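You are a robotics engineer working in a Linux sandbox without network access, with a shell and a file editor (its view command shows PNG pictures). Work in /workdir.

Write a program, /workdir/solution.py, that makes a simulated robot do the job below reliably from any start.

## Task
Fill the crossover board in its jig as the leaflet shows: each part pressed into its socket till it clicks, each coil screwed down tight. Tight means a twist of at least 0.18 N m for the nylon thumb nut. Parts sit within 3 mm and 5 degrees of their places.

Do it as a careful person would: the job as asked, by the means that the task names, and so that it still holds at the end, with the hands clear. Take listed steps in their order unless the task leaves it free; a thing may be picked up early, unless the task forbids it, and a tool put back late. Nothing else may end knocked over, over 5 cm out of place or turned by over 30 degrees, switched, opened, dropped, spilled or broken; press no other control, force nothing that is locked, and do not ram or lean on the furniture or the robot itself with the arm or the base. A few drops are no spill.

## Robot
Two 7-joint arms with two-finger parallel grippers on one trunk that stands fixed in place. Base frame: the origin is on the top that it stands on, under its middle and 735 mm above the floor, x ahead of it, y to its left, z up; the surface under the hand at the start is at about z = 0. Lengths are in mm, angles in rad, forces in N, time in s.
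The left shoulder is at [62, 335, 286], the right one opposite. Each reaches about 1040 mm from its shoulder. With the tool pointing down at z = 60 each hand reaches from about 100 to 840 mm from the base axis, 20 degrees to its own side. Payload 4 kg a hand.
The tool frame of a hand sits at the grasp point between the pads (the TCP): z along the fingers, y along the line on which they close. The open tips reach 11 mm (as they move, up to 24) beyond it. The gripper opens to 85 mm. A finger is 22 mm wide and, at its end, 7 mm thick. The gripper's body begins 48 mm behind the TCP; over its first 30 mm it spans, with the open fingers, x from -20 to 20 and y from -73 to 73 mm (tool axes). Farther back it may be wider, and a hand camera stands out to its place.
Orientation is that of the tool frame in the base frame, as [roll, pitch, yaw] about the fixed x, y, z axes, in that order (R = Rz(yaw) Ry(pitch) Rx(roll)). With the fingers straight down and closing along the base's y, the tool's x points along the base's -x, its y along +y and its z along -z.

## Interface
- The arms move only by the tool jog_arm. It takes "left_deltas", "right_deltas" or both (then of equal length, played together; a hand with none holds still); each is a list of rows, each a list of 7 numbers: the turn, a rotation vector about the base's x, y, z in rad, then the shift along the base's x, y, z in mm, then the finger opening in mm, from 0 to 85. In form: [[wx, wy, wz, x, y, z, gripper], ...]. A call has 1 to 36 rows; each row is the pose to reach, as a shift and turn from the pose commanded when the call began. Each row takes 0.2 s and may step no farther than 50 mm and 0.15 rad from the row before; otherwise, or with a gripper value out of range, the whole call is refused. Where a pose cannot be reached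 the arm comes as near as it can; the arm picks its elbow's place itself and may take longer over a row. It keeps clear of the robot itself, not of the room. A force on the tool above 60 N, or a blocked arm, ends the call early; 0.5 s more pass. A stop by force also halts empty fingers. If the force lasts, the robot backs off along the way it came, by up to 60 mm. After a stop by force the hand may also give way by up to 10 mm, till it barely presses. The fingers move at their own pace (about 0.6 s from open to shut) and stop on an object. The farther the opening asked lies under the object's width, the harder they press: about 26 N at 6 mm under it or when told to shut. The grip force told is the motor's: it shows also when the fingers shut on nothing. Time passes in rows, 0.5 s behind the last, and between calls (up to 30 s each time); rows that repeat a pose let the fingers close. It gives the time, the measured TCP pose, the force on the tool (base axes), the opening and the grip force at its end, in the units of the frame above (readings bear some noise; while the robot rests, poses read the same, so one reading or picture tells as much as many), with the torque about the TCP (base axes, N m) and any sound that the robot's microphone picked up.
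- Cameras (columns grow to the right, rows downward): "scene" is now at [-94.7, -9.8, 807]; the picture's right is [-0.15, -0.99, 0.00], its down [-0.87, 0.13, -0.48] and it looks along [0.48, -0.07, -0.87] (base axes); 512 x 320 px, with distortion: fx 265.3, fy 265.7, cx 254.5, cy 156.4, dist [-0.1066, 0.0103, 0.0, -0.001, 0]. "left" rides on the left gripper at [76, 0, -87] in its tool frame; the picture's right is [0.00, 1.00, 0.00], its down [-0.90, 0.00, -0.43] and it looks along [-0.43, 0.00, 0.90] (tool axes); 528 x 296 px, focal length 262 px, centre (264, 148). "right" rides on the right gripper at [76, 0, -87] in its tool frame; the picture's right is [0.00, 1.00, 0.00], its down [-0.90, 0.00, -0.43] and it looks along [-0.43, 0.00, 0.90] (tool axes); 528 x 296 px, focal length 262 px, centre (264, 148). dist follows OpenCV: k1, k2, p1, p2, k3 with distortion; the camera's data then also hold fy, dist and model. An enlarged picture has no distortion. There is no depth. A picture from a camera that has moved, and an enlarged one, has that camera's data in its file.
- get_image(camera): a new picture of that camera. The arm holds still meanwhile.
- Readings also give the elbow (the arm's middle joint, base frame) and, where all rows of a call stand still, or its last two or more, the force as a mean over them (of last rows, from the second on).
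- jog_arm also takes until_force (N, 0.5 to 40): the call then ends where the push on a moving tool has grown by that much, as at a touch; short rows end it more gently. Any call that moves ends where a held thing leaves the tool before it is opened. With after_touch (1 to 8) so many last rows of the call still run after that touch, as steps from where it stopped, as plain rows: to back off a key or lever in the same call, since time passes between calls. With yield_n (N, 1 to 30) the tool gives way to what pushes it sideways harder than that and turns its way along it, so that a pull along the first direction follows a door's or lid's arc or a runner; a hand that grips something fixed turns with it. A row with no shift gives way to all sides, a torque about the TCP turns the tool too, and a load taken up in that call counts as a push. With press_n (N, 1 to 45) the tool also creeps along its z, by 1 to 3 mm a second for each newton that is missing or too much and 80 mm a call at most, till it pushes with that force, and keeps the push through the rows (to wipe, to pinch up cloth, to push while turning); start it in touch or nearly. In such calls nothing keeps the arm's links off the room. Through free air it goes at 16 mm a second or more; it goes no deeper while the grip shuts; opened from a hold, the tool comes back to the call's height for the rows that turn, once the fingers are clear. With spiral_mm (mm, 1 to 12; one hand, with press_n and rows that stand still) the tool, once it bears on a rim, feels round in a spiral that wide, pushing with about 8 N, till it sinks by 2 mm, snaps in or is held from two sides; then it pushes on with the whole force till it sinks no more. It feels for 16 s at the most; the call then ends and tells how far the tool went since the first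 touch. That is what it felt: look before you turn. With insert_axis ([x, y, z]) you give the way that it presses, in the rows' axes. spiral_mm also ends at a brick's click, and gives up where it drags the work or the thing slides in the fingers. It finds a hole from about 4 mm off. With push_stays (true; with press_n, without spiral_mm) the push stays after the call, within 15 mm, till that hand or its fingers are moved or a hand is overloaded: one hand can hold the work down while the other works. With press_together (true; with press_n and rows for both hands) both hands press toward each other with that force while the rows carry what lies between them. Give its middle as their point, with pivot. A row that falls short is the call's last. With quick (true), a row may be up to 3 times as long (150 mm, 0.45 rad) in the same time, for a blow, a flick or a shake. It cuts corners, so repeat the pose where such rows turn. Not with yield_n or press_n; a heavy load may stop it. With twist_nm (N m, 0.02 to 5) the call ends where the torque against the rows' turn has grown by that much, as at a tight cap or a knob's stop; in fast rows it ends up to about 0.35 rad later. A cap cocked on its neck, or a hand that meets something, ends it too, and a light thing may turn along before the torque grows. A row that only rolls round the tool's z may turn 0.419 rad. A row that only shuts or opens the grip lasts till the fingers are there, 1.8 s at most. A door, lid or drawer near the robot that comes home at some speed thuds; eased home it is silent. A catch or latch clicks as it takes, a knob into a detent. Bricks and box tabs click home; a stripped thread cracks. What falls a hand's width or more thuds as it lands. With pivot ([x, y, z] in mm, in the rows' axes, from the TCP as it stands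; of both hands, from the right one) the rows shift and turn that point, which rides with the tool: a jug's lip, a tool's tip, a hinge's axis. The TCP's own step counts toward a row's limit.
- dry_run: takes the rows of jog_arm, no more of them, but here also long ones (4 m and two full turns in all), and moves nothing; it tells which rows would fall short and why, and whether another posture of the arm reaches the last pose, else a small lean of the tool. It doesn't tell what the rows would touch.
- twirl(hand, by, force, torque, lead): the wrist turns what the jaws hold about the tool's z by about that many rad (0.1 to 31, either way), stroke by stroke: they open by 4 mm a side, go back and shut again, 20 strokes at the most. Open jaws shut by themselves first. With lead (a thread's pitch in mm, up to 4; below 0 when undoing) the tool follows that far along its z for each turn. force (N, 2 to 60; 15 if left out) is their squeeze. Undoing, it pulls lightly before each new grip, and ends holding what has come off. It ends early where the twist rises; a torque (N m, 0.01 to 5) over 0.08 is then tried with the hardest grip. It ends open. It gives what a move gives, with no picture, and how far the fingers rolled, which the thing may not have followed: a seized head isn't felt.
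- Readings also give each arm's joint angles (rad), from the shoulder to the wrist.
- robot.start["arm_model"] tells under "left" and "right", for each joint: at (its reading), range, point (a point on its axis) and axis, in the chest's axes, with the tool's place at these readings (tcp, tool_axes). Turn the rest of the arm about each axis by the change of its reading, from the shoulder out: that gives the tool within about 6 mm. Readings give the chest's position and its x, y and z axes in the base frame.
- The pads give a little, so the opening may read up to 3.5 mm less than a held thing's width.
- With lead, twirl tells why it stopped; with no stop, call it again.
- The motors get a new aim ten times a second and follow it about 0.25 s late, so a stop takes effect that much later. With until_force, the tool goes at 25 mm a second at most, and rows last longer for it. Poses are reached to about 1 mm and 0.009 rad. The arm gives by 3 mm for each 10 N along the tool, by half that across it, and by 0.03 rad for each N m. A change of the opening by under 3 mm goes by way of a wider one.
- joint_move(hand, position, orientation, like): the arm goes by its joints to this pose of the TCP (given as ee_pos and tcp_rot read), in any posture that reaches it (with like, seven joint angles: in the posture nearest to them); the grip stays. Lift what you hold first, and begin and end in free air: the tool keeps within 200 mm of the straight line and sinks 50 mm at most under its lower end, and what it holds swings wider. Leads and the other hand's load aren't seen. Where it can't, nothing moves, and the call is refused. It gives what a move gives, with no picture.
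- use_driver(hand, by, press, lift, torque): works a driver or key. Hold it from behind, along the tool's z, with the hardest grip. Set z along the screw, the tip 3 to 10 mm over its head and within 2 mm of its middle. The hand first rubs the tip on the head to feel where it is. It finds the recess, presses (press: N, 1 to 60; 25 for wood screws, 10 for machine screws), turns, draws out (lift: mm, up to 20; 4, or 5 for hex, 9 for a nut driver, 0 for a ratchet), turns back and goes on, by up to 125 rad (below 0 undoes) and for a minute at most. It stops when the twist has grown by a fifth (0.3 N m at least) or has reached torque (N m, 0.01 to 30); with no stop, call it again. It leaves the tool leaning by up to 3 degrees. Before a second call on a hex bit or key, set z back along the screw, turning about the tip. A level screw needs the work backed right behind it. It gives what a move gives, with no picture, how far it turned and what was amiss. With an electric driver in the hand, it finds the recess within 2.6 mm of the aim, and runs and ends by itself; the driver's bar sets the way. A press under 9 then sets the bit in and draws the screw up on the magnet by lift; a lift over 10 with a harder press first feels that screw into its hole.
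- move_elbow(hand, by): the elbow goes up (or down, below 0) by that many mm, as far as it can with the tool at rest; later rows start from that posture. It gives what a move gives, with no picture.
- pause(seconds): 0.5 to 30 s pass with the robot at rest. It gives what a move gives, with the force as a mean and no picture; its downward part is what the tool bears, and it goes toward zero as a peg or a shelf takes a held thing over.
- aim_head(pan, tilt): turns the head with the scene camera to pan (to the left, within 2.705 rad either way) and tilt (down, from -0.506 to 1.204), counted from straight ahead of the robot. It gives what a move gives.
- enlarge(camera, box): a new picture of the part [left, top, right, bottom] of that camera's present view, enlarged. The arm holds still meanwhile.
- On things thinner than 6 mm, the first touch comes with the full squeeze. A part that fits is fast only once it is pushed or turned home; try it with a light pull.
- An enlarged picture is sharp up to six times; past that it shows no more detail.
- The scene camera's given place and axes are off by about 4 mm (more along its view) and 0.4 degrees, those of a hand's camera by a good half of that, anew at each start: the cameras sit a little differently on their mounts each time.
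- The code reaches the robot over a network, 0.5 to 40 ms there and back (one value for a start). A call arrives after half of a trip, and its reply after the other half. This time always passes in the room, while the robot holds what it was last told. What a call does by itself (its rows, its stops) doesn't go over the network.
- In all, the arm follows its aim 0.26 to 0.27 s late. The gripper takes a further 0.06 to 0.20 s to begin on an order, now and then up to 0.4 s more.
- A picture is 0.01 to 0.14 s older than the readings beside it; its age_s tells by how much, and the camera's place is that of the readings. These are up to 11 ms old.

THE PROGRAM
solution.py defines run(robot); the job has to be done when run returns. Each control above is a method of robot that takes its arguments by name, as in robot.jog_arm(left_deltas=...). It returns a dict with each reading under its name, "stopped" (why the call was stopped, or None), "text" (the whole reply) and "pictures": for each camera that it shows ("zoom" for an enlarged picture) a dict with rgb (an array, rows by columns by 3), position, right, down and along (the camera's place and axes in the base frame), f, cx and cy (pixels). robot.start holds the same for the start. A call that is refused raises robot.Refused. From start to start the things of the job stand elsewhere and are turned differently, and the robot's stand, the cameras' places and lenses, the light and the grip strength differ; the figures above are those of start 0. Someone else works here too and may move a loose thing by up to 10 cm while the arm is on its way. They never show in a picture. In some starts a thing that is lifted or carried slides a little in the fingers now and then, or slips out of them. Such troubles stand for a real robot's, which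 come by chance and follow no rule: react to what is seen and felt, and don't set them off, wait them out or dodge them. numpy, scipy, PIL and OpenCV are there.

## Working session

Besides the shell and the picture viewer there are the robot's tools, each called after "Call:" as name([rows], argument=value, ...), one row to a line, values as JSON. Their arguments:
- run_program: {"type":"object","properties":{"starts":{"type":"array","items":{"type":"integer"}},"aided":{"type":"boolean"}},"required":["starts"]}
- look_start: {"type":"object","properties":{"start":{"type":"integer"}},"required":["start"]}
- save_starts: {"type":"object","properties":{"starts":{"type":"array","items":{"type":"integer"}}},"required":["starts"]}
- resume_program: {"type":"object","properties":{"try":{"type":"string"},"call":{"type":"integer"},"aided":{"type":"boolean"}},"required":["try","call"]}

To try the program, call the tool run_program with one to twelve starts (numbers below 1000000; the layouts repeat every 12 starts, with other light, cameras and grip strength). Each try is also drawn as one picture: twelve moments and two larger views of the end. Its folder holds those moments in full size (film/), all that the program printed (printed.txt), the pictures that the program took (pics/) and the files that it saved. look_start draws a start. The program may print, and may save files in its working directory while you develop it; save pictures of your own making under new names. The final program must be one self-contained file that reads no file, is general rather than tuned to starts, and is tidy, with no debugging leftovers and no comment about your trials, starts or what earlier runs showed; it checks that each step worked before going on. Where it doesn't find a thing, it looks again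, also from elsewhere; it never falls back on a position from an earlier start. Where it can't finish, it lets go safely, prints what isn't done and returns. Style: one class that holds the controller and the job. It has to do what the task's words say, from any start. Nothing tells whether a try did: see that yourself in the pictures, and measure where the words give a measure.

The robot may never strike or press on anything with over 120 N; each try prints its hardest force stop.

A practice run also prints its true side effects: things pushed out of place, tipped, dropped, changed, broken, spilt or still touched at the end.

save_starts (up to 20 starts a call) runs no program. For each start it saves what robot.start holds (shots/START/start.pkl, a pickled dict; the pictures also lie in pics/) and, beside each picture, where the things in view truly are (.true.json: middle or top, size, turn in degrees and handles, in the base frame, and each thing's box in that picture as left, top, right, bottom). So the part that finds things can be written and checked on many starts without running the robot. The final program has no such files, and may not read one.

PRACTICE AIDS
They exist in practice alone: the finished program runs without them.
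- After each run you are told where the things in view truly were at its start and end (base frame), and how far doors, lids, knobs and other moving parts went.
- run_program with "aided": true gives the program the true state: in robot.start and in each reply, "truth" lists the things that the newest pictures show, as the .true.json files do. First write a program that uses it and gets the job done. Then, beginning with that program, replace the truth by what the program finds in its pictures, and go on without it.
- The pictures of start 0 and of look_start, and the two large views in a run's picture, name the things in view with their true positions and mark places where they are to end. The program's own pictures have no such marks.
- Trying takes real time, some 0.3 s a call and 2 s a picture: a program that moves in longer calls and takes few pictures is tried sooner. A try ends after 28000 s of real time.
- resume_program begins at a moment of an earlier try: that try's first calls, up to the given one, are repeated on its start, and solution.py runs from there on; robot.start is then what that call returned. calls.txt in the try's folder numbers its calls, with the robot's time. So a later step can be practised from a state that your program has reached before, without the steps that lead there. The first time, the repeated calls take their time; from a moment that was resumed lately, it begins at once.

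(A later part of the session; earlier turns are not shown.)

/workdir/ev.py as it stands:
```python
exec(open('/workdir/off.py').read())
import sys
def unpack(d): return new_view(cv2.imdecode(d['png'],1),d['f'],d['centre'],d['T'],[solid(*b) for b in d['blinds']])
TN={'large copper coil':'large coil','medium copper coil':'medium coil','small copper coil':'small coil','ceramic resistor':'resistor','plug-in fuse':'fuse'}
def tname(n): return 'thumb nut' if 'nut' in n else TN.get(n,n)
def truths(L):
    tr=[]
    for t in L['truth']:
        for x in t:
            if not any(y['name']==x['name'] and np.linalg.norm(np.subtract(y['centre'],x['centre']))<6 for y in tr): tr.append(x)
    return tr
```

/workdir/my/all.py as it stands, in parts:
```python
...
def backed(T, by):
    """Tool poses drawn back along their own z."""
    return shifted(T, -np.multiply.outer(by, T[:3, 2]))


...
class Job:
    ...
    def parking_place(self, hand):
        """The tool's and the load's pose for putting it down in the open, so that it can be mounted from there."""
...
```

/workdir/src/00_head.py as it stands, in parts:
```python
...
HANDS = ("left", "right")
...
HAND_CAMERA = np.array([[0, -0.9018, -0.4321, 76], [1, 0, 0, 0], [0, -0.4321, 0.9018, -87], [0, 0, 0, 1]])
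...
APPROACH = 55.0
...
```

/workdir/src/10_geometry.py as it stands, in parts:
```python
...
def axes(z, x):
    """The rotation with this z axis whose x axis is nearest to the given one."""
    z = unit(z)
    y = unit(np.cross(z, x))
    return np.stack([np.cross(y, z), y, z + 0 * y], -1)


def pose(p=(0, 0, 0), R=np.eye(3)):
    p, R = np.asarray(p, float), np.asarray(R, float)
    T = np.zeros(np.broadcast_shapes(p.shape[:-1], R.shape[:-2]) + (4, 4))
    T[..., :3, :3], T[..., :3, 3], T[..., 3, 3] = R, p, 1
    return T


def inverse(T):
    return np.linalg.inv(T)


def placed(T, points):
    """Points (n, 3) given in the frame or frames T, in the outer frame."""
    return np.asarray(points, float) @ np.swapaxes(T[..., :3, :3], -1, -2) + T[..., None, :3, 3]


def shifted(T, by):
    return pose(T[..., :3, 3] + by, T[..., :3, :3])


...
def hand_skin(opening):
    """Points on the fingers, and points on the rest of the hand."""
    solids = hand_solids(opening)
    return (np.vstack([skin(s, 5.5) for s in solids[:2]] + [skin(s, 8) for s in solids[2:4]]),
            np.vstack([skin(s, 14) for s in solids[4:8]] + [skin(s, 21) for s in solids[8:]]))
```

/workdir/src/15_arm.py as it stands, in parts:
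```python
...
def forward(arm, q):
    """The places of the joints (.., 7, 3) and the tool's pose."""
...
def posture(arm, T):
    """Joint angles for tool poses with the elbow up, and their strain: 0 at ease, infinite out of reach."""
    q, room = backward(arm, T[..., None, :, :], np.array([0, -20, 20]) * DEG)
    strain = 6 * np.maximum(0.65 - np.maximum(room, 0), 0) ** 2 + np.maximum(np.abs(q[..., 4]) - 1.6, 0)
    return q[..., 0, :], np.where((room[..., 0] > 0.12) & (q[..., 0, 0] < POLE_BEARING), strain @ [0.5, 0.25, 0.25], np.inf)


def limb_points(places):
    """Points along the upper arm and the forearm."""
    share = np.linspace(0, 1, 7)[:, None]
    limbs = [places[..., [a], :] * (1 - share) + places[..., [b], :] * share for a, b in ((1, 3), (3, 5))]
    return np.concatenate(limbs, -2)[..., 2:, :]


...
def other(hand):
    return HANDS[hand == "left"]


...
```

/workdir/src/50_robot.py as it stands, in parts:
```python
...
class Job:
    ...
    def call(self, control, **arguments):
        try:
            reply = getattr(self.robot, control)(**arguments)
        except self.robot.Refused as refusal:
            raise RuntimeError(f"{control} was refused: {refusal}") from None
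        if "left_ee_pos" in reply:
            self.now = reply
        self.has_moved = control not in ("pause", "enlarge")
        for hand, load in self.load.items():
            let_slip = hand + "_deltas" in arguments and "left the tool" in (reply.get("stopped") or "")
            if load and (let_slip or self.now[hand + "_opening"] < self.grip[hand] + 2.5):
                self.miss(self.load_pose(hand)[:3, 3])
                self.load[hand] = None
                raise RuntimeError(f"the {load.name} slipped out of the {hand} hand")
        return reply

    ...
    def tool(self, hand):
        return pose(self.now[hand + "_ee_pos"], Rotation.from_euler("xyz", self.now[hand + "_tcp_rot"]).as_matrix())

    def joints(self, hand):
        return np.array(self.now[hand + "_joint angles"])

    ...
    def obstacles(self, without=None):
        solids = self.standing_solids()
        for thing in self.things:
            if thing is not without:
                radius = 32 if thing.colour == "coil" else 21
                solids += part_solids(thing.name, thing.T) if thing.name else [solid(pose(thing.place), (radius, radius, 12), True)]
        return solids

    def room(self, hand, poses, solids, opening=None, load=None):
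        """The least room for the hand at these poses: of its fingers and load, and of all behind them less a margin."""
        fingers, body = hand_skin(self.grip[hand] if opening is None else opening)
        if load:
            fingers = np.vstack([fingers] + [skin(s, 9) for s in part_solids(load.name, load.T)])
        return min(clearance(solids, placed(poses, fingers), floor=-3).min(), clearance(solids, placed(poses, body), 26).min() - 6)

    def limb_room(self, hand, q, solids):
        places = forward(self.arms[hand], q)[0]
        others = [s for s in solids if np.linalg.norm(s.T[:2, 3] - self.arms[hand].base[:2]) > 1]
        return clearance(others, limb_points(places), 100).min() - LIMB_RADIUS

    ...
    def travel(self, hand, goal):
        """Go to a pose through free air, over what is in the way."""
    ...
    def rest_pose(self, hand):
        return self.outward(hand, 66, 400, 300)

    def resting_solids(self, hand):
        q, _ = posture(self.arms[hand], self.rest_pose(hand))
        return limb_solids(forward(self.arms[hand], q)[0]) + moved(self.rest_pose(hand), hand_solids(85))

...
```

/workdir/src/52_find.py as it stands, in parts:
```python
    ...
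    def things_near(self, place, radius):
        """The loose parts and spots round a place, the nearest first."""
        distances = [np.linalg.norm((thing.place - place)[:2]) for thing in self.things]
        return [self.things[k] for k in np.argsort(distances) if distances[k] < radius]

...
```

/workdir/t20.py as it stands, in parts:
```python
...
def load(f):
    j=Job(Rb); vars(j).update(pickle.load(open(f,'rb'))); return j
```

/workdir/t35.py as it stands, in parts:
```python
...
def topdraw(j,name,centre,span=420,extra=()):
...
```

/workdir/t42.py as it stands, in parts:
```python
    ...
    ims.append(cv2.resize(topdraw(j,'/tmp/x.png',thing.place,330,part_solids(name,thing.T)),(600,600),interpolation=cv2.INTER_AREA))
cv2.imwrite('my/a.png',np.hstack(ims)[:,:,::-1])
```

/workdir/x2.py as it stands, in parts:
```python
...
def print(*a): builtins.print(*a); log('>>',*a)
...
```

View /workdir/runs/026_start69/film.png

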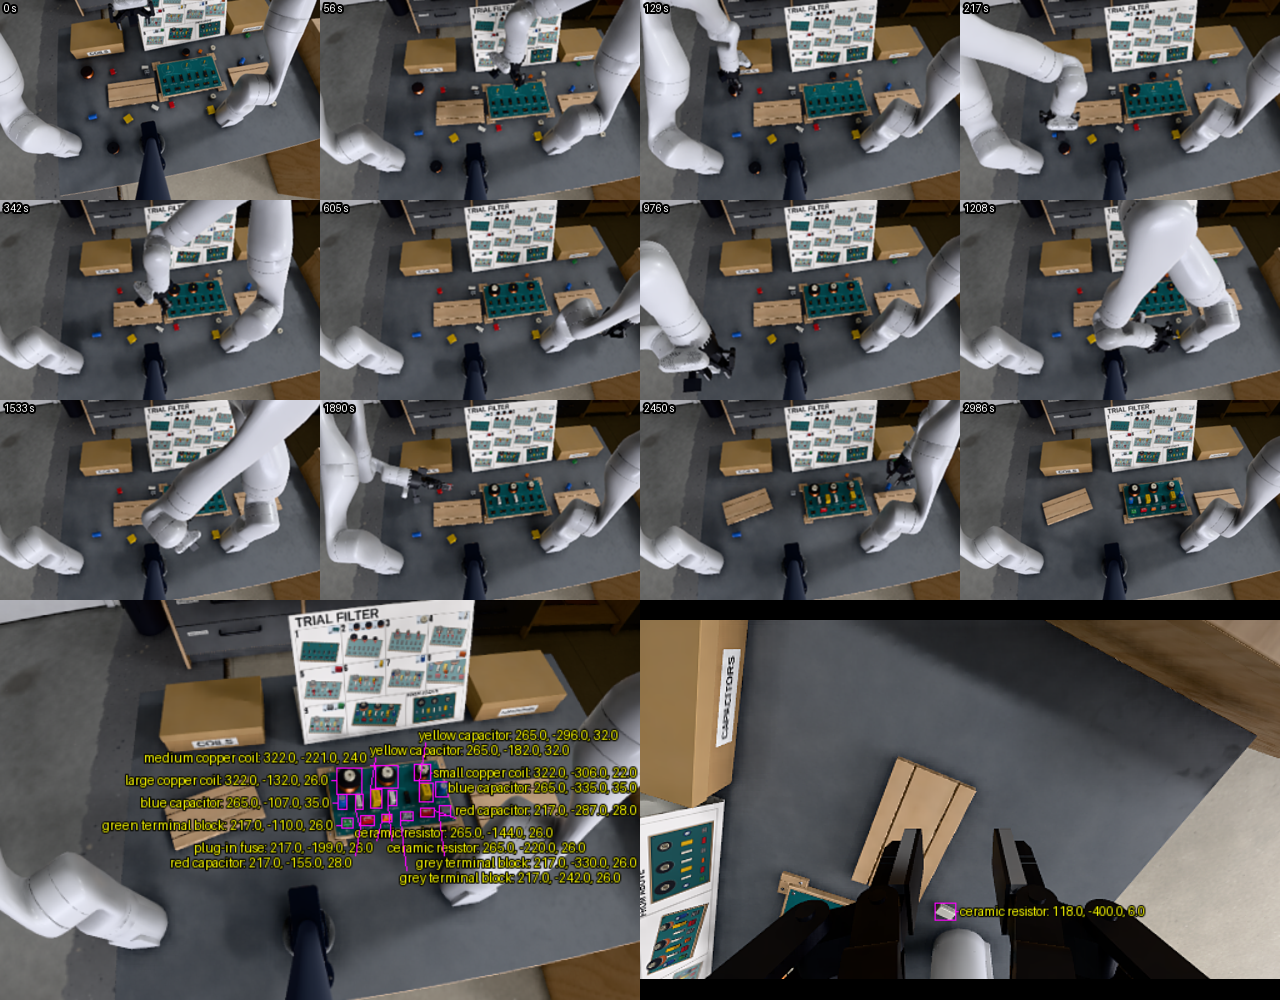

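```bash
cd /workdir/runs/026_start69 && ls | tr '\n' ' ' | cut -c1-1500; echo; sed -n '1153,1205p' calls.txt | cut -c1-240; ls film; ls pics | wc -l; ls pics | sed -n '1,4p'
```

```text
calls.txt d0138.9_held.pkl d0152.6_seat.pkl d0177.1_pick.pkl d0202.2_exam.pkl d0221.2_exam.pkl d0255.6_held.pkl d0268.2_seat.pkl d0303.6_held.pkl d0315.5_seat.pkl d0394.9_held.pkl d0577.9_seat.pkl d0651.1_exam.pkl d0687.7_held.pkl d0834.8_seat.pkl d0874.7_exam.pkl d0898.4_exam.pkl d0922.6_exam.pkl d0932.8_exam.pkl d0941.9_exam.pkl d0989.9_exam.pkl d1000.5_exam.pkl d1012.6_exam.pkl d1022.4_exam.pkl d1048.1_exam.pkl d1073.3_exam.pkl d1088.2_exam.pkl d1100.5_exam.pkl d1215.3_exam.pkl d1223.4_exam.pkl d1237.7_exam.pkl d1281.4_exam.pkl d1306.1_held.pkl d1478.5_seat.pkl d1499.3_exam.pkl d1512.3_exam.pkl d1524.6_exam.pkl d1570.5_held.pkl d1586.2_held.pkl d1595.6_hover.pkl d1608.1_seat.pkl d1613.9_exam.pkl d1646.3_held.pkl d1660.5_held.pkl d1679.2_hover.pkl d1691.2_seat.pkl d1707.2_exam.pkl d1722.4_exam.pkl d1737.7_exam.pkl d1752.7_exam.pkl d1767.8_exam.pkl d1783.8_exam.pkl d1799.2_exam.pkl d1814.7_exam.pkl d1839.2_exam.pkl d1867.5_held.pkl d1882.9_held.pkl d1908.6_exam.pkl d1948.5_held.pkl d1964.4_held.pkl d1981.1_hover.pkl d1993.8_seat.pkl d2040.1_held.pkl d2055.4_held.pkl d2071.6_hover.pkl d2084.2_seat.pkl d2106.5_exam.pkl d2125.4_pick.pkl d2156.1_exam.pkl d2189.4_pick.pkl d2210.1_exam.pkl d2218.2_exam.pkl d2271.0_held.pkl d2286.1_held.pkl d2296.1_hover.pkl d2307.9_seat.pkl d2360.4_held.pkl d2375.1_held.pkl d2389.1_hover.pkl d2401.4_seat.pkl d2423.9_exam.pkl d2468.8_held.pkl d2485.4_held.pkl d2495.8_hover.pkl d2508.1_seat.pkl d2526.7_exam.pkl d2570.8_held.pkl d2585.6_held.pkl d260

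1153 2105.5 s move_elbow
1154 2106.5 s pause
1155 2106.5 s enlarge
1156 2111.5 s dry_run
1157 2116.2 s jog_arm
1158 2117.2 s pause
1159 2117.2 s enlarge
1160 2118.6 s jog_arm
1161 2120.2 s jog_arm
1162 2121.5 s jog_arm
1163 2122.6 s jog_arm
1164 2123.5 s jog_arm
1165 2125.4 s jog_arm
1166 2128.0 s jog_arm
1167 2129.6 s dry_run
1168 2132.8 s jog_arm
1169 2135.6 s jog_arm
1170 2136.6 s jog_arm
1171 2137.7 s jog_arm
1172 2137.8 s dry_run
1173 2145.6 s jog_arm
1174 2147.3 s move_elbow
1175 2147.3 s dry_run
1176 2148.2 s jog_arm
1177 2148.3 s dry_run
1178 2152.8 s jog_arm
1179 2153.8 s pause
1180 2153.8 s enlarge
1181 2153.8 s dry_run
1182 2155.1 s jog_arm
1183 2156.1 s pause
1184 2156.1 s enlarge
1185 2172.8 s dry_run
1186 2177.9 s jog_arm
1187 2177.9 s dry_run
1188 2184.0 s jog_arm
1189 2185.0 s pause
1190 2185.0 s enlarge
1191 2186.4 s jog_arm
1192 2188.0 s jog_arm
1193 2189.4 s jog_arm
1194 2192.4 s jog_arm
1195 2192.6 s dry_run
1196 2198.5 s jog_arm
1197 2198.6 s dry_run
1198 2202.2 s jog_arm
1199 2203.2 s pause
1200 2203.2 s enlarge
1201 2203.3 s enlarge
1202 2203.3 s enlarge
1203 2203.3 s enlarge
1204 2204.0 s dry_run
1205 2206.7 s jog_arm
00_0s.png
01_56s.png
02_129s.png
03_217s.png
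04_342s.png
05_605s.png
06_976s.png
07_1208s.png
08_1533s.png
09_1890s.png
10_2450s.png
11_2986s.png
726
000_left.json
000_left.png
000_right.json
000_right.png
```

```bash
cd /workdir/runs/026_start69 && ls -t pics | grep png | sort | sed -n '200,330p' | tr '\n' ' '; cat ../../sh.py | cut -c1-250; cat ../../t20.py | cut -c1-250; cat ../../t35.py | cut -c1-250
```

```text
270_zoom.png 275_zoom.png 280_zoom.png 284_zoom.png 289_zoom.png 293_zoom.png 297_zoom.png 302_zoom.png 312_zoom.png 347_zoom.png 352_zoom.png 357_zoom.png 361_zoom.png 383_zoom.png 387_zoom.png 394_zoom.png 404_zoom.png 430_zoom.png 434_zoom.png 438_zoom.png 442_zoom.png 447_zoom.png 451_zoom.png 455_zoom.png 462_zoom.png 466_zoom.png 472_zoom.png 476_zoom.png 481_zoom.png 485_zoom.png 489_zoom.png 493_zoom.png 498_zoom.png 499_zoom.png 500_zoom.png 501_zoom.png 502_zoom.png 503_zoom.png 504_zoom.png 505_zoom.png 506_zoom.png 510_zoom.png 511_zoom.png 512_zoom.png 513_zoom.png 517_zoom.png 518_zoom.png 519_zoom.png 520_zoom.png 526_zoom.png 527_zoom.png 528_zoom.png 529_zoom.png 536_zoom.png 540_zoom.png 544_zoom.png 548_zoom.png 552_zoom.png 556_zoom.png 560_zoom.png 564_zoom.png 571_zoom.png 575_zoom.png 581_zoom.png 586_zoom.png 590_zoom.png 596_zoom.png 600_zoom.png 604_zoom.png 609_zoom.png 610_zoom.png 611_zoom.png 612_zoom.png 613_zoom.png 614_zoom.png 615_zoom.png 616_zoom.png 617_zoom.png 621_zoom.png 622_zoom.png 623_zoom.png 624_zoom.png 630_zoom.png 631_zoom.png 632_zoom.png 633_zoom.png 639_zoom.png 640_zoom.png 641_zoom.png 642_zoom.png 646_zoom.png 647_zoom.png 648_zoom.png 649_zoom.png 657_zoom.png 658_zoom.png 659_zoom.png 660_zoom.png 664_zoom.png 665_zoom.png 666_zoom.png 667_zoom.png 673_zoom.png 674_zoom.png 675_zoom.png 676_zoom.png 680_zoom.png 681_zoom.png 682_zoom.png 683_zoom.png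 687_zoom.png 688_zoom.png 689_zoom.png 690_zoom.png 694_zoom.png 698_zoom.png 702_zoom.png 707_zoom.png 712_zoom.png 716_zoom.png 720_zoom.png 724_zoom.png 728_zoom.png 732_zoom.png 738_zoom.png 754_zoom.png 758_zoom.png 762_zoom.png 772_zoom.png 807_zoom.png 815_zoom.png # python sh.py cols size files... : draw dumps (green = fit, blue = prior)
exec(open('/workdir/ev.py').read())
cols,size=int(sys.argv[1]),int(sys.argv[2]); ims=[]
def big2(name,Ts,v,size,mm):
    T=Ts[0]; c=project(v,T[:3,3]); s=size/(2*mm*pixels_per_mm(v,T[:3,3])); M=np.array([[s,0,size/2-s*c[0]],[0,s,size/2-s*c[1]]])
    w=Record(**vars(v)); w.rgb=cv2.warpAffine(v.rgb,M,(size,size),flags=cv2.INTER_CUBIC); w.f=v.f*s; w.centre=v.centre*s+M[:,2]
    im=w.rgb[:,:,::-1].copy()
    for T,col in list(zip(Ts,((0,255,0),(255,80,0))))[::-1]:
        if name:
            o=outline(name,T,w,w.blinds)
            for p,k in zip(o.pixels,o.weight):
                if k>0: cv2.circle(im,(int(round(p[0]*8)),int(round(p[1]*8))),9,col,-1,cv2.LINE_AA,3)
    return im
if __name__=='__main__':
  for f in sys.argv[3:]:
    d=pickle.load(open(f,'rb'))
    if 'fits' in d: d['name'],d['T']=(d['fits'][0]['name'],d['fits'][0]['T']) if d['fits'] else (None,pose(d['spot']['place']))
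    for v in d['views']:
        ims.append(label(big2(d['name'],[d[k] for k in('T','prior') if k in d],unpack(v),size,KINDS[d['name']].half.max()*1.25+10 if d['name'] else 35),f.split('start')[-1][:-4]))
  tile(ims,cols)
exec(open('/workdir/ev.py').read())
st=pickle.load(open('shots/0/start.pkl','rb'))
class Rb: start=st
def load(f):
    j=Job(Rb); vars(j).update(pickle.load(open(f,'rb'))); return j
exec(open('/workdir/t20.py').read())
import sys
def topdraw(j,name,centre,span=420,extra=()):
    S=900; im=np.full((S,S,3),255,np.uint8)
    v=new_view(im,S/span*1e5,(S/2,S/2),pose(np.r_[centre[:2],1e5],axes(-Z,-Y)))
    for s,c in [(s,(120,120,120)) for s in j.obstacles()]+[(s,(255,0,0)) for s in extra]:
        p=project(v,skin(s,max(3,s.half.min()/2) if s.is_round else 2*s.half.max())); cv2.polylines(im,[cv2.convexHull(np.rint(np.clip(p,-9999,9999)).astype(np.int32))],True,c,1)
    for t in j.things:
        cv2.putText(im,(t.name or '?'+t.colour)[:9],tuple(np.rint(project(v,t.place)).astype(int).tolist()),0,.4,(0,0,200))
    cv2.imwrite(name,im[:,:,::-1]); return im
```

```bash
cd /workdir && cat > t51.py <<'EOF'
import cv2,numpy as np,glob,sys
d=sys.argv[1]; ims=[]
for n in sys.argv[3:]:
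    f=glob.glob(f'{d}/pics/{int(n):03d}_*.png')[0]; im=cv2.imread(f); im=cv2.resize(im,(480,int(480*im.shape[0]/im.shape[1]))); im=cv2.copyMakeBorder(im,0,300-im.shape[0],0,0,0); cv2.putText(im,n,(5,20),0,.6,(0,255,255),2); ims.append(im)
c=int(sys.argv[2])
while len(ims)%c: ims.append(0*ims[0])
cv2.imwrite('my/a.png',np.vstack([np.hstack(ims[i:i+c]) for i in range(0,len(ims),c)]))
EOF
ls runs/026_start69/pics | grep -E '^(10[0-9][0-9]|11[0-9][0-9]|12[0-2][0-9])_.*png' | tr '\n' ' '; python t51.py runs/026_start69 3 1090 1180 1184 1190 1200 1201 1202 1203 1155
```

```text
1002_zoom.png 1006_zoom.png 1011_zoom.png 1015_zoom.png 1019_zoom.png 1023_zoom.png 1027_zoom.png 1031_zoom.png 1035_zoom.png 1039_zoom.png 1043_zoom.png 1057_zoom.png 1058_zoom.png 1069_zoom.png 1072_zoom.png 1073_zoom.png 1086_zoom.png 1090_zoom.png 1096_zoom.png 1108_zoom.png 1109_zoom.png 1121_zoom.png 1124_zoom.png 1125_zoom.png 1133_zoom.png 1145_zoom.png 1149_zoom.png 1153_zoom.png 1159_zoom.png 1172_zoom.png 1173_zoom.png 1185_zoom.png 1188_zoom.png 1189_zoom.png 1195_zoom.png 1206_zoom.png 1214_zoom.png 1219_zoom.png 1223_zoom.png Traceback (most recent call last):
  File "/workdir/t51.py", line 4, in <module>
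    f=glob.glob(f'{d}/pics/{int(n):03d}_*.png')[0]; im=cv2.imread(f); im=cv2.resize(im,(480,int(480*im.shape[0]/im.shape[1]))); im=cv2.copyMakeBorder(im,0,300-im.shape[0],0,0,0); cv2.putText(im,n,(5,20),0,.6,(0,255,255),2); ims.append(im)
      ~~~~~~~~~~~~~~~~~~~~~~~~~~~~~~~~~~~~~~~~~^^^
IndexError: list index out of range
```

View /workdir/my/a.png

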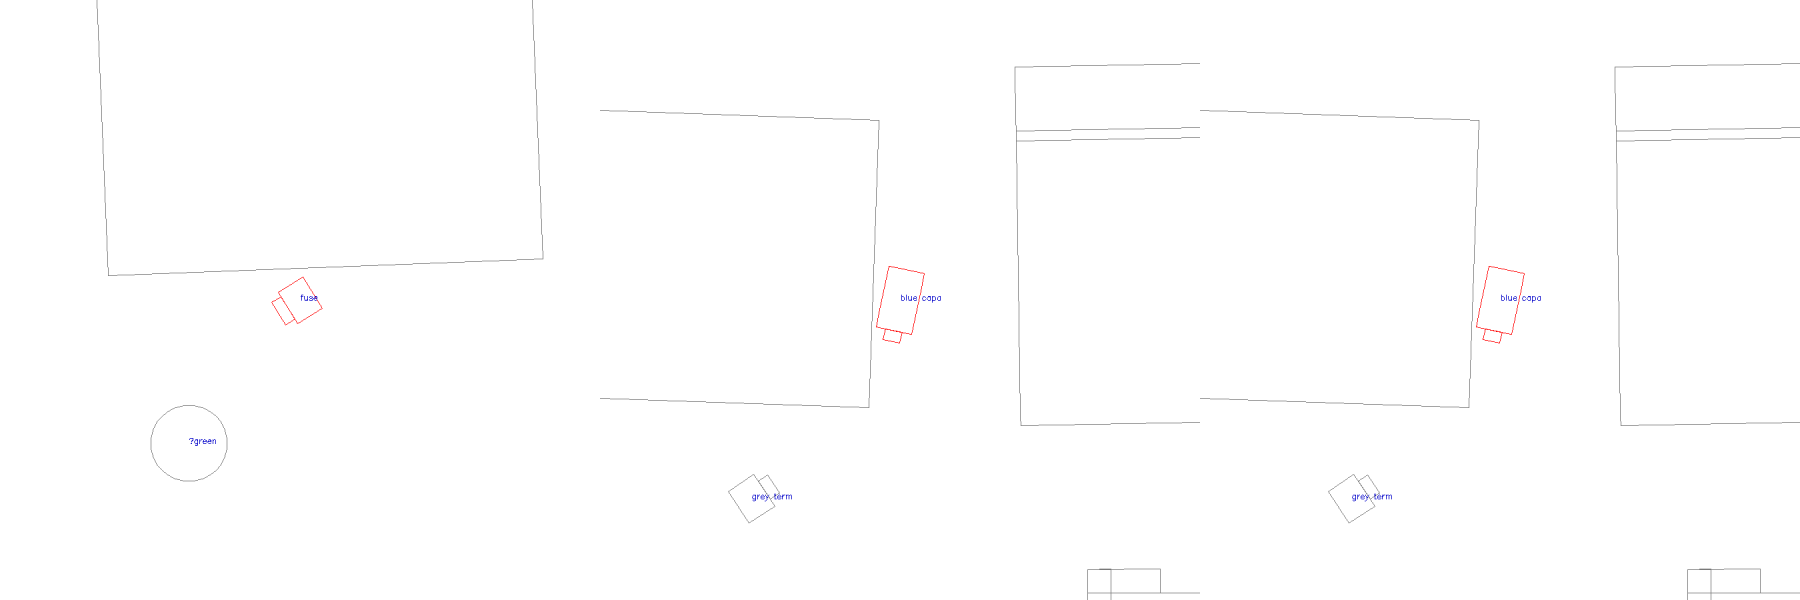

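```bash
cd /workdir && cat runs/026_start69/pics/1006_zoom.json; echo; cat > t51.py <<'EOF'
# python t51.py rundir cols t0 t1 : pictures taken in that time span
import cv2,numpy as np,glob,sys
d=sys.argv[1]; ims=[]; c=int(sys.argv[2]); t0,t1=map(float,sys.argv[3:5])
times=[float(l.split()[1]) for l in open(d+'/calls.txt') if 'enlarge' in l]
files=sorted(glob.glob(d+'/pics/*_zoom.png'),key=lambda f:int(f.split('/')[-1].split('_')[0])); print(len(times),len(files))
for t,f in zip(times,files):
    if t0<=t<=t1:
        im=cv2.imread(f); im=cv2.resize(im,(440,int(440*im.shape[0]/im.shape[1]))); im=cv2.copyMakeBorder(im,0,280-im.shape[0],0,0,0); cv2.putText(im,f'{t} '+f.split('/')[-1],(5,20),0,.6,(0,255,255),2); ims.append(im)
while len(ims)%c: ims.append(0*ims[0])
cv2.imwrite('my/a.png',np.vstack([np.hstack(ims[i:i+c]) for i in range(0,len(ims),c)]))
EOF
python t51.py runs/026_start69 4 2090 2212
```

```text
{"position": [247.7, -376.6, 148.8], "right": [0.9261, -0.0034, -0.3772], "down": [0.1584, -0.9041, 0.3969], "along": [-0.3425, -0.4274, -0.8367], "f": 708.6, "cx": 530.7, "cy": 357.8, "age_s": 0.027}
360 360
```

View /workdir/my/a.png

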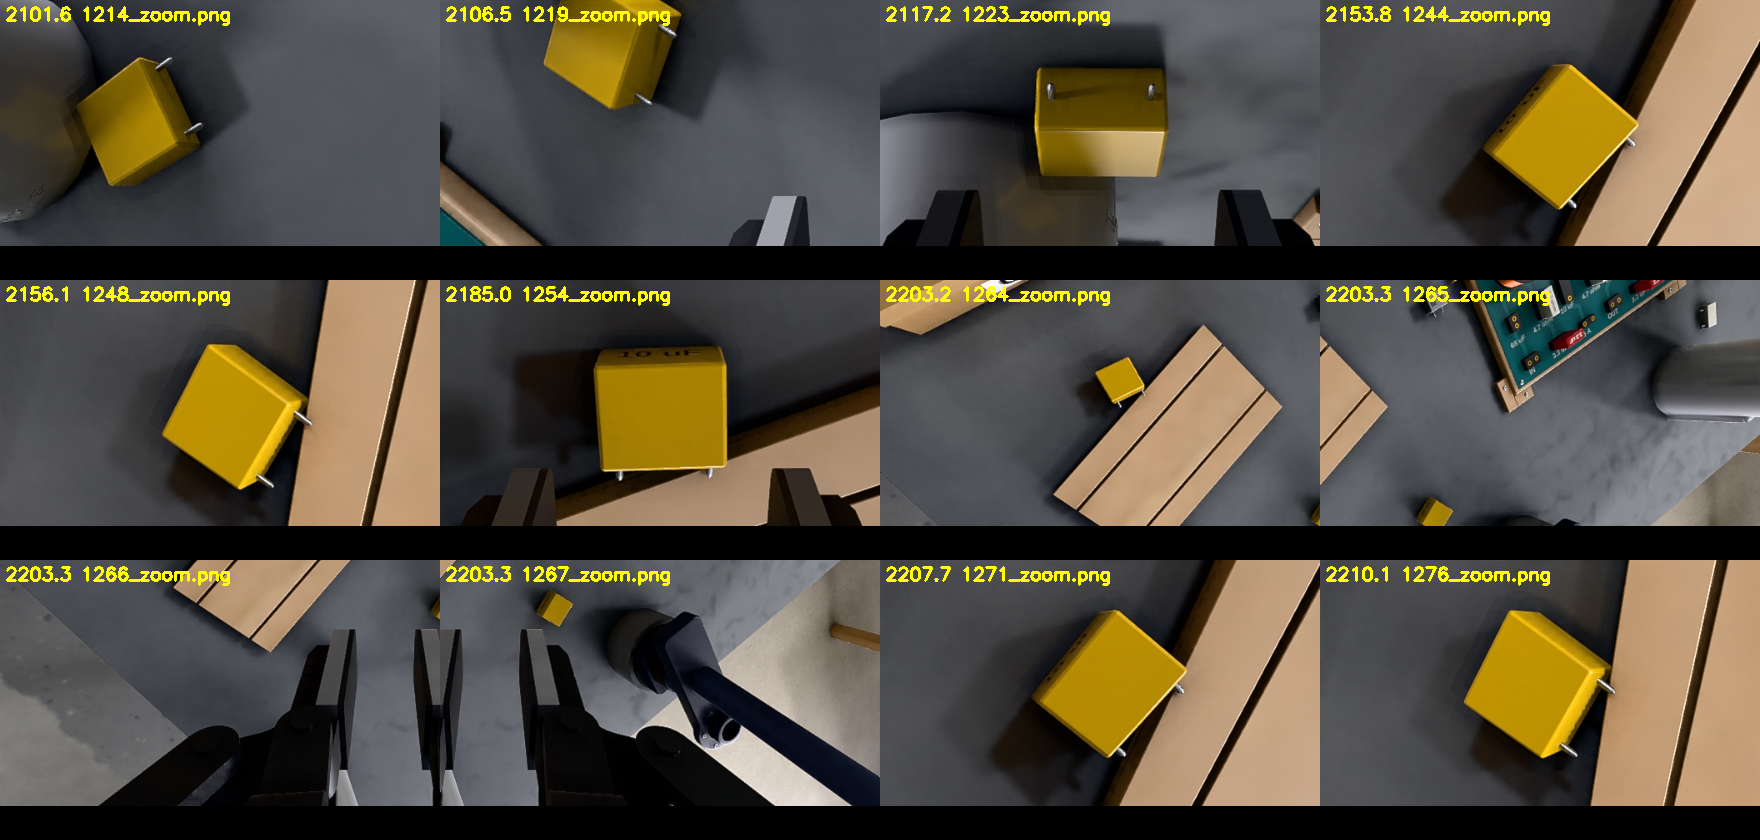

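```bash
cd /workdir && cat > t52.py <<'EOF'
exec(open('/workdir/t35.py').read())
for f in sorted(glob.glob('runs/026_start69/state*.pkl')):
    j=load(f); print(f[-8:-4],[(x.name,x.T[:3,3].round().tolist(),round(np.degrees(np.arctan2(x.T[1,0],x.T[0,0]))),round(x.score)) for x in j.fixtures])
j=load('runs/026_start69/state1143.pkl'); topdraw(j,'my/b.png',np.array([250,-130]),900)
EOF
OMP_NUM_THREADS=1 python t52.py | uniq -f1; python t51.py runs/026_start69 4 1885 2090
```

```text
0083 [('carton', [545.0, -604.0, 40.0], 2, 118), ('carton', [548.0, 169.0, 40.0], -2, 181), ('rack', [243.0, 46.0, 6.0], -2, 199), ('rack', [220.0, -515.0, 6.0], 0, 163)]
0750 [('carton', [545.0, -604.0, 40.0], 2, 118), ('carton', [548.0, 169.0, 40.0], -2, 191), ('rack', [243.0, 46.0, 6.0], -2, 202), ('rack', [220.0, -515.0, 6.0], 0, 195)]
1203 [('carton', [545.0, -604.0, 40.0], 2, 118), ('carton', [548.0, 169.0, 40.0], -2, 191), ('rack', [243.0, 46.0, 6.0], -2, 202), ('rack', [220.0, -515.0, 6.0], 0, 195), ('rack', [293.0, 181.0, 6.0], 15, 178)]
360 360
```

View /workdir/my/a.png

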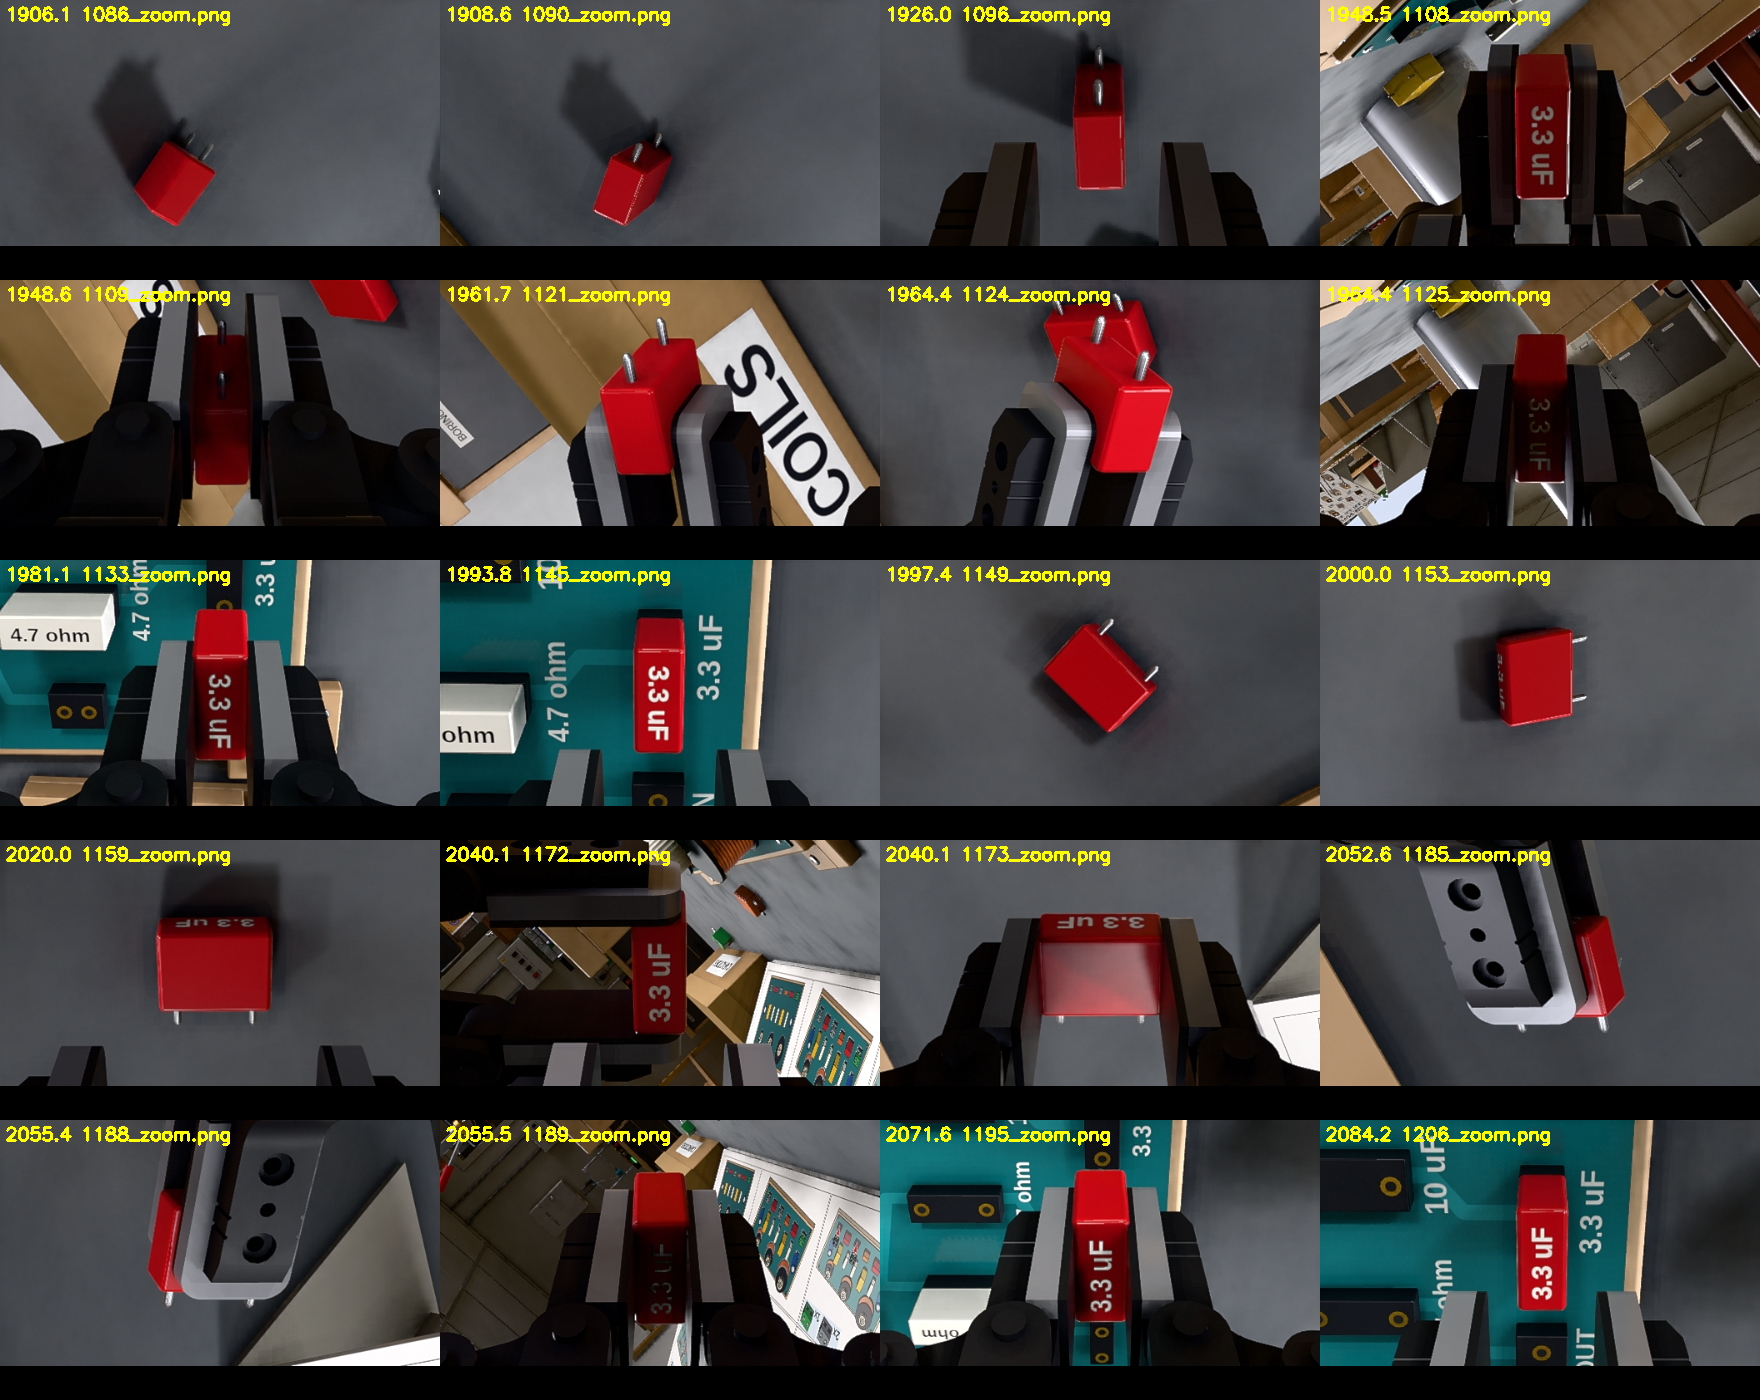

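View /workdir/my/b.png

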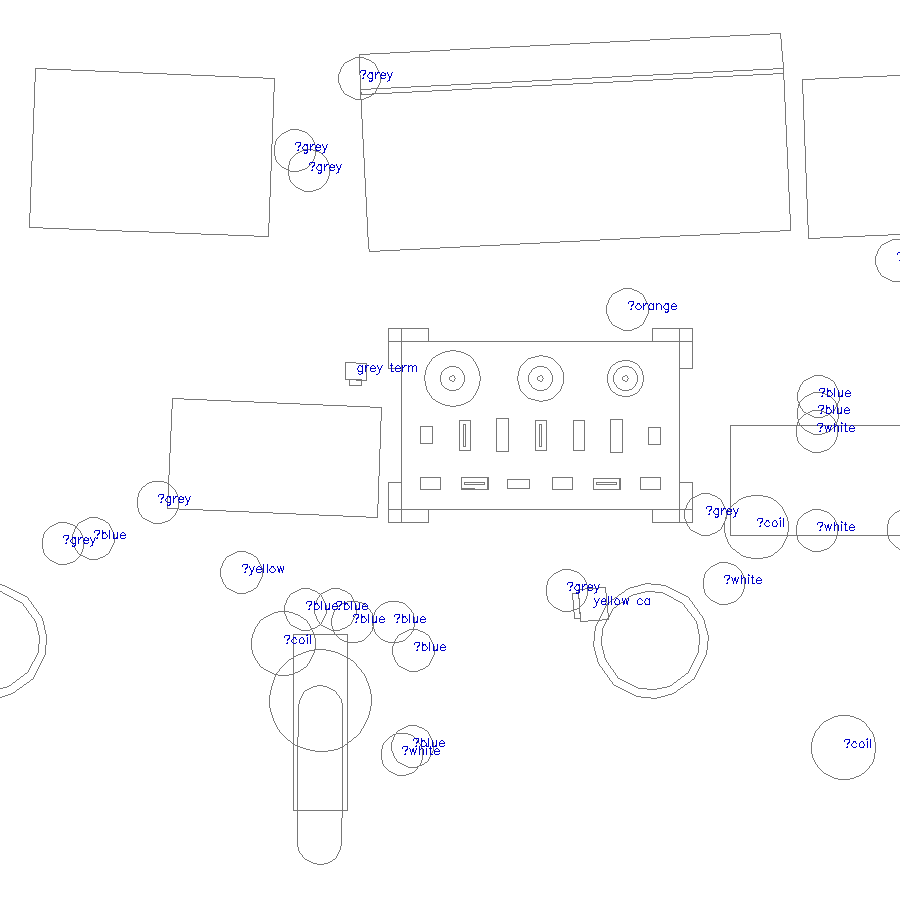

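```bash
cd /workdir && cat > t53.py <<'EOF'
exec(open('/workdir/t35.py').read())
import json
d='runs/026_start69/'
for n in (1145,1149,1153,1159,1172,1173,1185,1188,1189,1195,1206,1210,1214,1219,1223,1244):
    try: c=json.load(open(d+f'pics/{n}_zoom.json')); print(n,c['position'],c['along'])
    except Exception as e: print(n,e)
j=load(d+'state1143.pkl')
y=[t for t in j.things if t.name=='yellow capacitor'][0]; print(y.T)
print(pickle.load(open(d+'d2125.4_pick.pkl','rb'))['T'])
EOF
OMP_NUM_THREADS=1 python t53.py; sed -n '1082,1170p' runs/026_start69/calls.txt | awk '{printf "%s:%s:%s  ",$1,$2,$4}'
```

```text
1145 [216.7, -227.2, 188.9] [0.0011, 0.4073, -0.9133]
1149 [354.2, 48.2, 199.3] [-0.3714, 0.2159, -0.903]
1153 [393.3, 190.1, 199.0] [-0.4311, -0.0005, -0.9023]
1159 [349.3, 194.6, 167.3] [0.0787, -0.4213, -0.9035]
1172 [306.6, 245.9, 95.4] [0.1312, -0.9907, -0.0378]
1173 [268.9, 125.4, 191.4] [0.5485, -0.2834, -0.7867]
1185 [292.1, 78.7, 305.5] [0.5497, -0.2815, -0.7865]
1188 [165.4, 145.9, 191.3] [0.5491, -0.2886, -0.7843]
1189 [292.3, 192.9, 78.8] [0.1621, -0.9851, -0.0571]
1195 [216.7, -364.2, 179.3] [0.0016, 0.4375, -0.8992]
1206 [216.8, -364.2, 177.7] [-0.0018, 0.4407, -0.8977]
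1210 [Errno 2] No such file or directory: 'runs/026_start69/pics/1210_zoom.json'
1214 [155.0, -190.4, 191.7] [-0.0903, -0.6823, -0.7255]
1219 [11.0, -163.3, 155.8] [0.3694, -0.1379, -0.919]
1223 [81.6, -107.1, 97.6] [0.0746, -0.8743, -0.4797]
1244 [450.1, 193.6, 197.7] [-0.2169, 0.3709, -0.9029]
[[   1.      0.      0.08   96.31]
 [   0.08    0.     -1.   -272.82]
 [  -0.      1.      0.      9.  ]
 [   0.      0.      0.      1.  ]]
[[   1.      0.      0.08   96.31]
 [   0.08    0.     -1.   -272.82]
 [  -0.      1.      0.      9.  ]
 [   0.      0.      0.      1.  ]]
1082:1993.8:enlarge  1083:1994.0:dry_run  1084:1996.3:jog_arm  1085:1997.3:pause  1086:1997.4:enlarge  1087:1997.4:dry_run  1088:1999.0:jog_arm  1089:2000.0:pause  1090:2000.0:enlarge  1091:2009.0:dry_run  1092:2012.7:jog_arm  1093:2012.8:dry_run  1094:2019.0:jog_arm  1095:2020.0:pause  1096:2020.0:enlarge  1097:2021.5:jog_arm  1098:2023.0:jog_arm  1099:2024.4:jog_arm  1100:2025.5:jog_arm  1101:2026.4:jog_arm  1102:2028.9:jog_arm  1103:2029.5:dry_run  1104:2033.3:jog_arm  1105:2035.0:move_elbow  1106:2035.0:dry_run  1107:2039.1:jog_arm  1108:2040.1:pause  1109:2040.1:enlarge  1110:2040.1:enlarge  1111:2041.2:jog_arm  1112:2042.6:jog_arm  1113:2044.1:jog_arm  1114:2045.4:jog_arm  1115:2046.4:jog_arm  1116:2047.3:jog_arm  1117:2048.2:jog_arm  1118:2049.2:jog_arm  1119:2050.3:jog_arm  1120:2051.6:jog_arm  1121:2052.6:pause  1122:2052.6:enlarge  1123:2054.4:jog_arm  1124:2055.4:pause  1125:2055.4:enlarge  1126:2055.5:enlarge  1127:2056.1:dry_run  1128:2062.6:jog_arm  1129:2062.8:dry_run  1130:2070.6:jog_arm  1131:2071.6:pause  1132:2071.6:enlarge  1133:2072.8:jog_arm  1134:2073.9:jog_arm  1135:2074.8:jog_arm  1136:2075.8:jog_arm  1137:2078.2:jog_arm  1138:2079.4:jog_arm  1139:2080.5:jog_arm  1140:2082.0:jog_arm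  1141:2083.2:jog_arm  1142:2084.2:pause  1143:2084.2:enlarge  1144:2084.4:dry_run  1145:2092.3:jog_arm  1146:2092.4:dry_run  1147:2099.3:jog_arm  1148:2100.6:move_elbow  1149:2101.6:pause  1150:2101.6:enlarge  1151:2101.7:dry_run  1152:2104.2:jog_arm  1153:2105.5:move_elbow  1154:2106.5:pause  1155:2106.5:enlarge  1156:2111.5:dry_run  1157:2116.2:jog_arm  1158:2117.2:pause  1159:2117.2:enlarge  1160:2118.6:jog_arm  1161:2120.2:jog_arm  1162:2121.5:jog_arm  1163:2122.6:jog_arm  1164:2123.5:jog_arm  1165:2125.4:jog_arm  1166:2128.0:jog_arm  1167:2129.6:dry_run  1168:2132.8:jog_arm  1169:2135.6:jog_arm  1170:2136.6:jog_arm  
```

```bash
cd /workdir && cat > t53.py <<'EOF'
exec(open('/workdir/t35.py').read())
import json
d='runs/026_start69/'
j=load(d+'state1143.pkl'); j.now=dict(j.now)
def put(h,T,op):
    j.now[h+'_ee_pos']=T[:3,3]; j.now[h+'_tcp_rot']=Rotation.from_matrix(T[:3,:3]).as_euler('xyz'); j.now[h+'_joint angles']=posture(j.arms[h],T)[0]; j.now[h+'_opening']=op
y=[t for t in j.things if t.name=='yellow capacitor'][0]
j.things=[t for t in j.things if t is not y and np.linalg.norm(t.place[:2]-(110,-246))>3]
c=json.load(open(d+'pics/1223_zoom.json')); cam=pose(c['position'],axes(c['along'],c['right'])); tool=cam@inverse(HAND_CAMERA); G=backed(tool,-55); print(G)
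put('left',j.rest_pose('left'),20); T=shifted(G,64*Z); put('right',T,32); j.grip['right']=23
j.load['right']=Record(name=y.name,T=inverse(G)@y.T,width=32,failures=1)
print('strain',posture(j.arms['right'],T))
P,part=j.parking_place('right'); print(P,part[:3,3])
def follow(h,q,path):
    f,b=hand_skin(23); low=placed(path,np.vstack([f,b])); k=low[...,2].argmin(1)
    for i in range(len(path)): print(path[i,:3,3].round(),path[i,:3,2].round(2),'lowest',low[i,k[i]].round(),'q',q[i].round(2),'limb low',limb_points(forward(j.arms[h],q[i])[0])[:,2].min().round())
j.follow=follow; j.travel('right',shifted(P,40*Z))
EOF
OMP_NUM_THREADS=1 python t53.py
```

```text
[[  -0.07    1.      0.05   93.91]
 [   0.81    0.09   -0.58 -251.2 ]
 [  -0.58   -0.     -0.81   26.72]
 [   0.      0.      0.      1.  ]]
strain (array([ 1.49,  0.52, -0.  ,  2.46,  0.13,  0.79,  0.04]), array(1.15))
[[ -0.8    0.17   0.57 353.57]
 [  0.14   0.98  -0.1  188.15]
 [ -0.58  -0.    -0.81  26.72]
 [  0.     0.     0.     1.  ]] [375.07 184.89   9.  ]
[ 109. -216.   81.] [ 0.08 -0.55 -0.83] lowest [ 127. -217.   55.] q [1.48 0.55 0.   2.38 0.18 0.8  0.12] limb low 338.0
[ 125. -181.   73.] [ 0.12 -0.52 -0.85] lowest [ 143. -179.   46.] q [1.47 0.58 0.   2.3  0.23 0.81 0.2 ] limb low 335.0
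[ 142. -146.   65.] [ 0.15 -0.49 -0.86] lowest [ 159. -142.   38.] q [1.46 0.61 0.   2.22 0.28 0.83 0.27] limb low 332.0
[ 160. -111.   59.] [ 0.19 -0.45 -0.87] lowest [ 176. -104.   32.] q [1.45 0.64 0.   2.15 0.33 0.84 0.35] limb low 329.0
[179. -76.  54.] [ 0.23 -0.41 -0.88] lowest [193. -68.  27.] q [1.44 0.67 0.   2.07 0.38 0.85 0.43] limb low 326.0
[198. -42.  50.] [ 0.27 -0.38 -0.89] lowest [212. -31.  23.] q [1.43 0.7  0.   1.99 0.43 0.86 0.51] limb low 324.0
[218.  -7.  47.] [ 0.31 -0.34 -0.89] lowest [231.   5.  21.] q [1.42 0.73 0.   1.91 0.48 0.87 0.59] limb low 322.0
[239.  26.  46.] [ 0.35 -0.3  -0.89] lowest [251.  40.  20.] q [1.41 0.76 0.   1.83 0.53 0.89 0.66] limb low 321.0
[260.  60.  47.] [ 0.39 -0.26 -0.88] lowest [271.  74.  20.] q [1.4  0.8  0.   1.75 0.59 0.9  0.74] limb low 320.0
[283.  93.  49.] [ 0.44 -0.22 -0.87] lowest [293. 109.  23.] q [1.39 0.83 0.   1.67 0.64 0.91 0.83] limb low 319.0
[305. 125.  53.] [ 0.48 -0.18 -0.86] lowest [301. 107.  27.] q [ 1.38  0.86 -0.    1.59  0.69  0.93  0.91] limb low 318.0
[329. 157.  59.] [ 0.53 -0.14 -0.84] lowest [328. 138.  33.] q [ 1.37  0.89 -0.    1.5   0.74  0.94  0.99] limb low 318.0
[354. 188.  67.] [ 0.57 -0.1  -0.81] lowest [362. 205.  41.] q [ 1.36  0.93 -0.    1.41  0.8   0.95  1.08] limb low 318.0
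```

```bash
cd /workdir; cat > t54.py <<'EOF'
exec(open('/workdir/t35.py').read())
import collections
d='runs/026_start69/'
j=load(d+'state0906.pkl'); j.now=dict(j.now)
e=pickle.load(open(d+'d1722.4_exam.pkl','rb')) if os.path.exists(d+'d1722.4_exam.pkl') else None
t=[t for t in j.things if np.linalg.norm(t.place[:2]-(117,-403))<3][0]; t.name='resistor'; print(t.T); print([(x.name,x.colour,x.place.round().tolist()) for x in j.things_near(t.place,130)])
for src in (grips_on,rough_grips_on):
  for hand in HANDS:
    arm=j.arms[hand]; solids=j.obstacles(t)+j.resting_solids(other(hand))
    poses,widths,costs=src(t.name,t.T); q,s=posture(arm,poses); s2=posture(arm,shifted(poses,-APPROACH*poses[:,:3,2]))[1]; ok=np.flatnonzero(np.isfinite(s+s2))
    print(src.__name__,hand,len(poses),np.isfinite(s).sum(),len(ok)); best={}
    for k in ok[::max(1,len(ok)//400)]:
        r=j.room(hand,backed(poses[k],[0,12,28,55]),solids,round(widths[k]+4)); l=j.limb_room(hand,q[k],solids); key=tuple(poses[k,:3,2].round(2))+tuple(poses[k,:3,1].round(1))
        if min(r,l-9)>best.get(key,(-999,))[0]: best[key]=(min(r,l-9),round(r,1),round(l,1),round(s[k],1),widths[k].round())
    for k,v in sorted(best.items(),key=lambda kv:-kv[1][0])[:6]: print('   ',np.array(k),np.array(v[1:]))
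print(j.arms['right'].low,j.arms['right'].high)
EOF
OMP_NUM_THREADS=1 python t54.py
```

```text
Traceback (most recent call last):
  File "/workdir/t54.py", line 5, in <module>
    e=pickle.load(open(d+'d1722.4_exam.pkl','rb')) if os.path.exists(d+'d1722.4_exam.pkl') else None
                                                      ^^
NameError: name 'os' is not defined. Did you forget to import 'os'?
```

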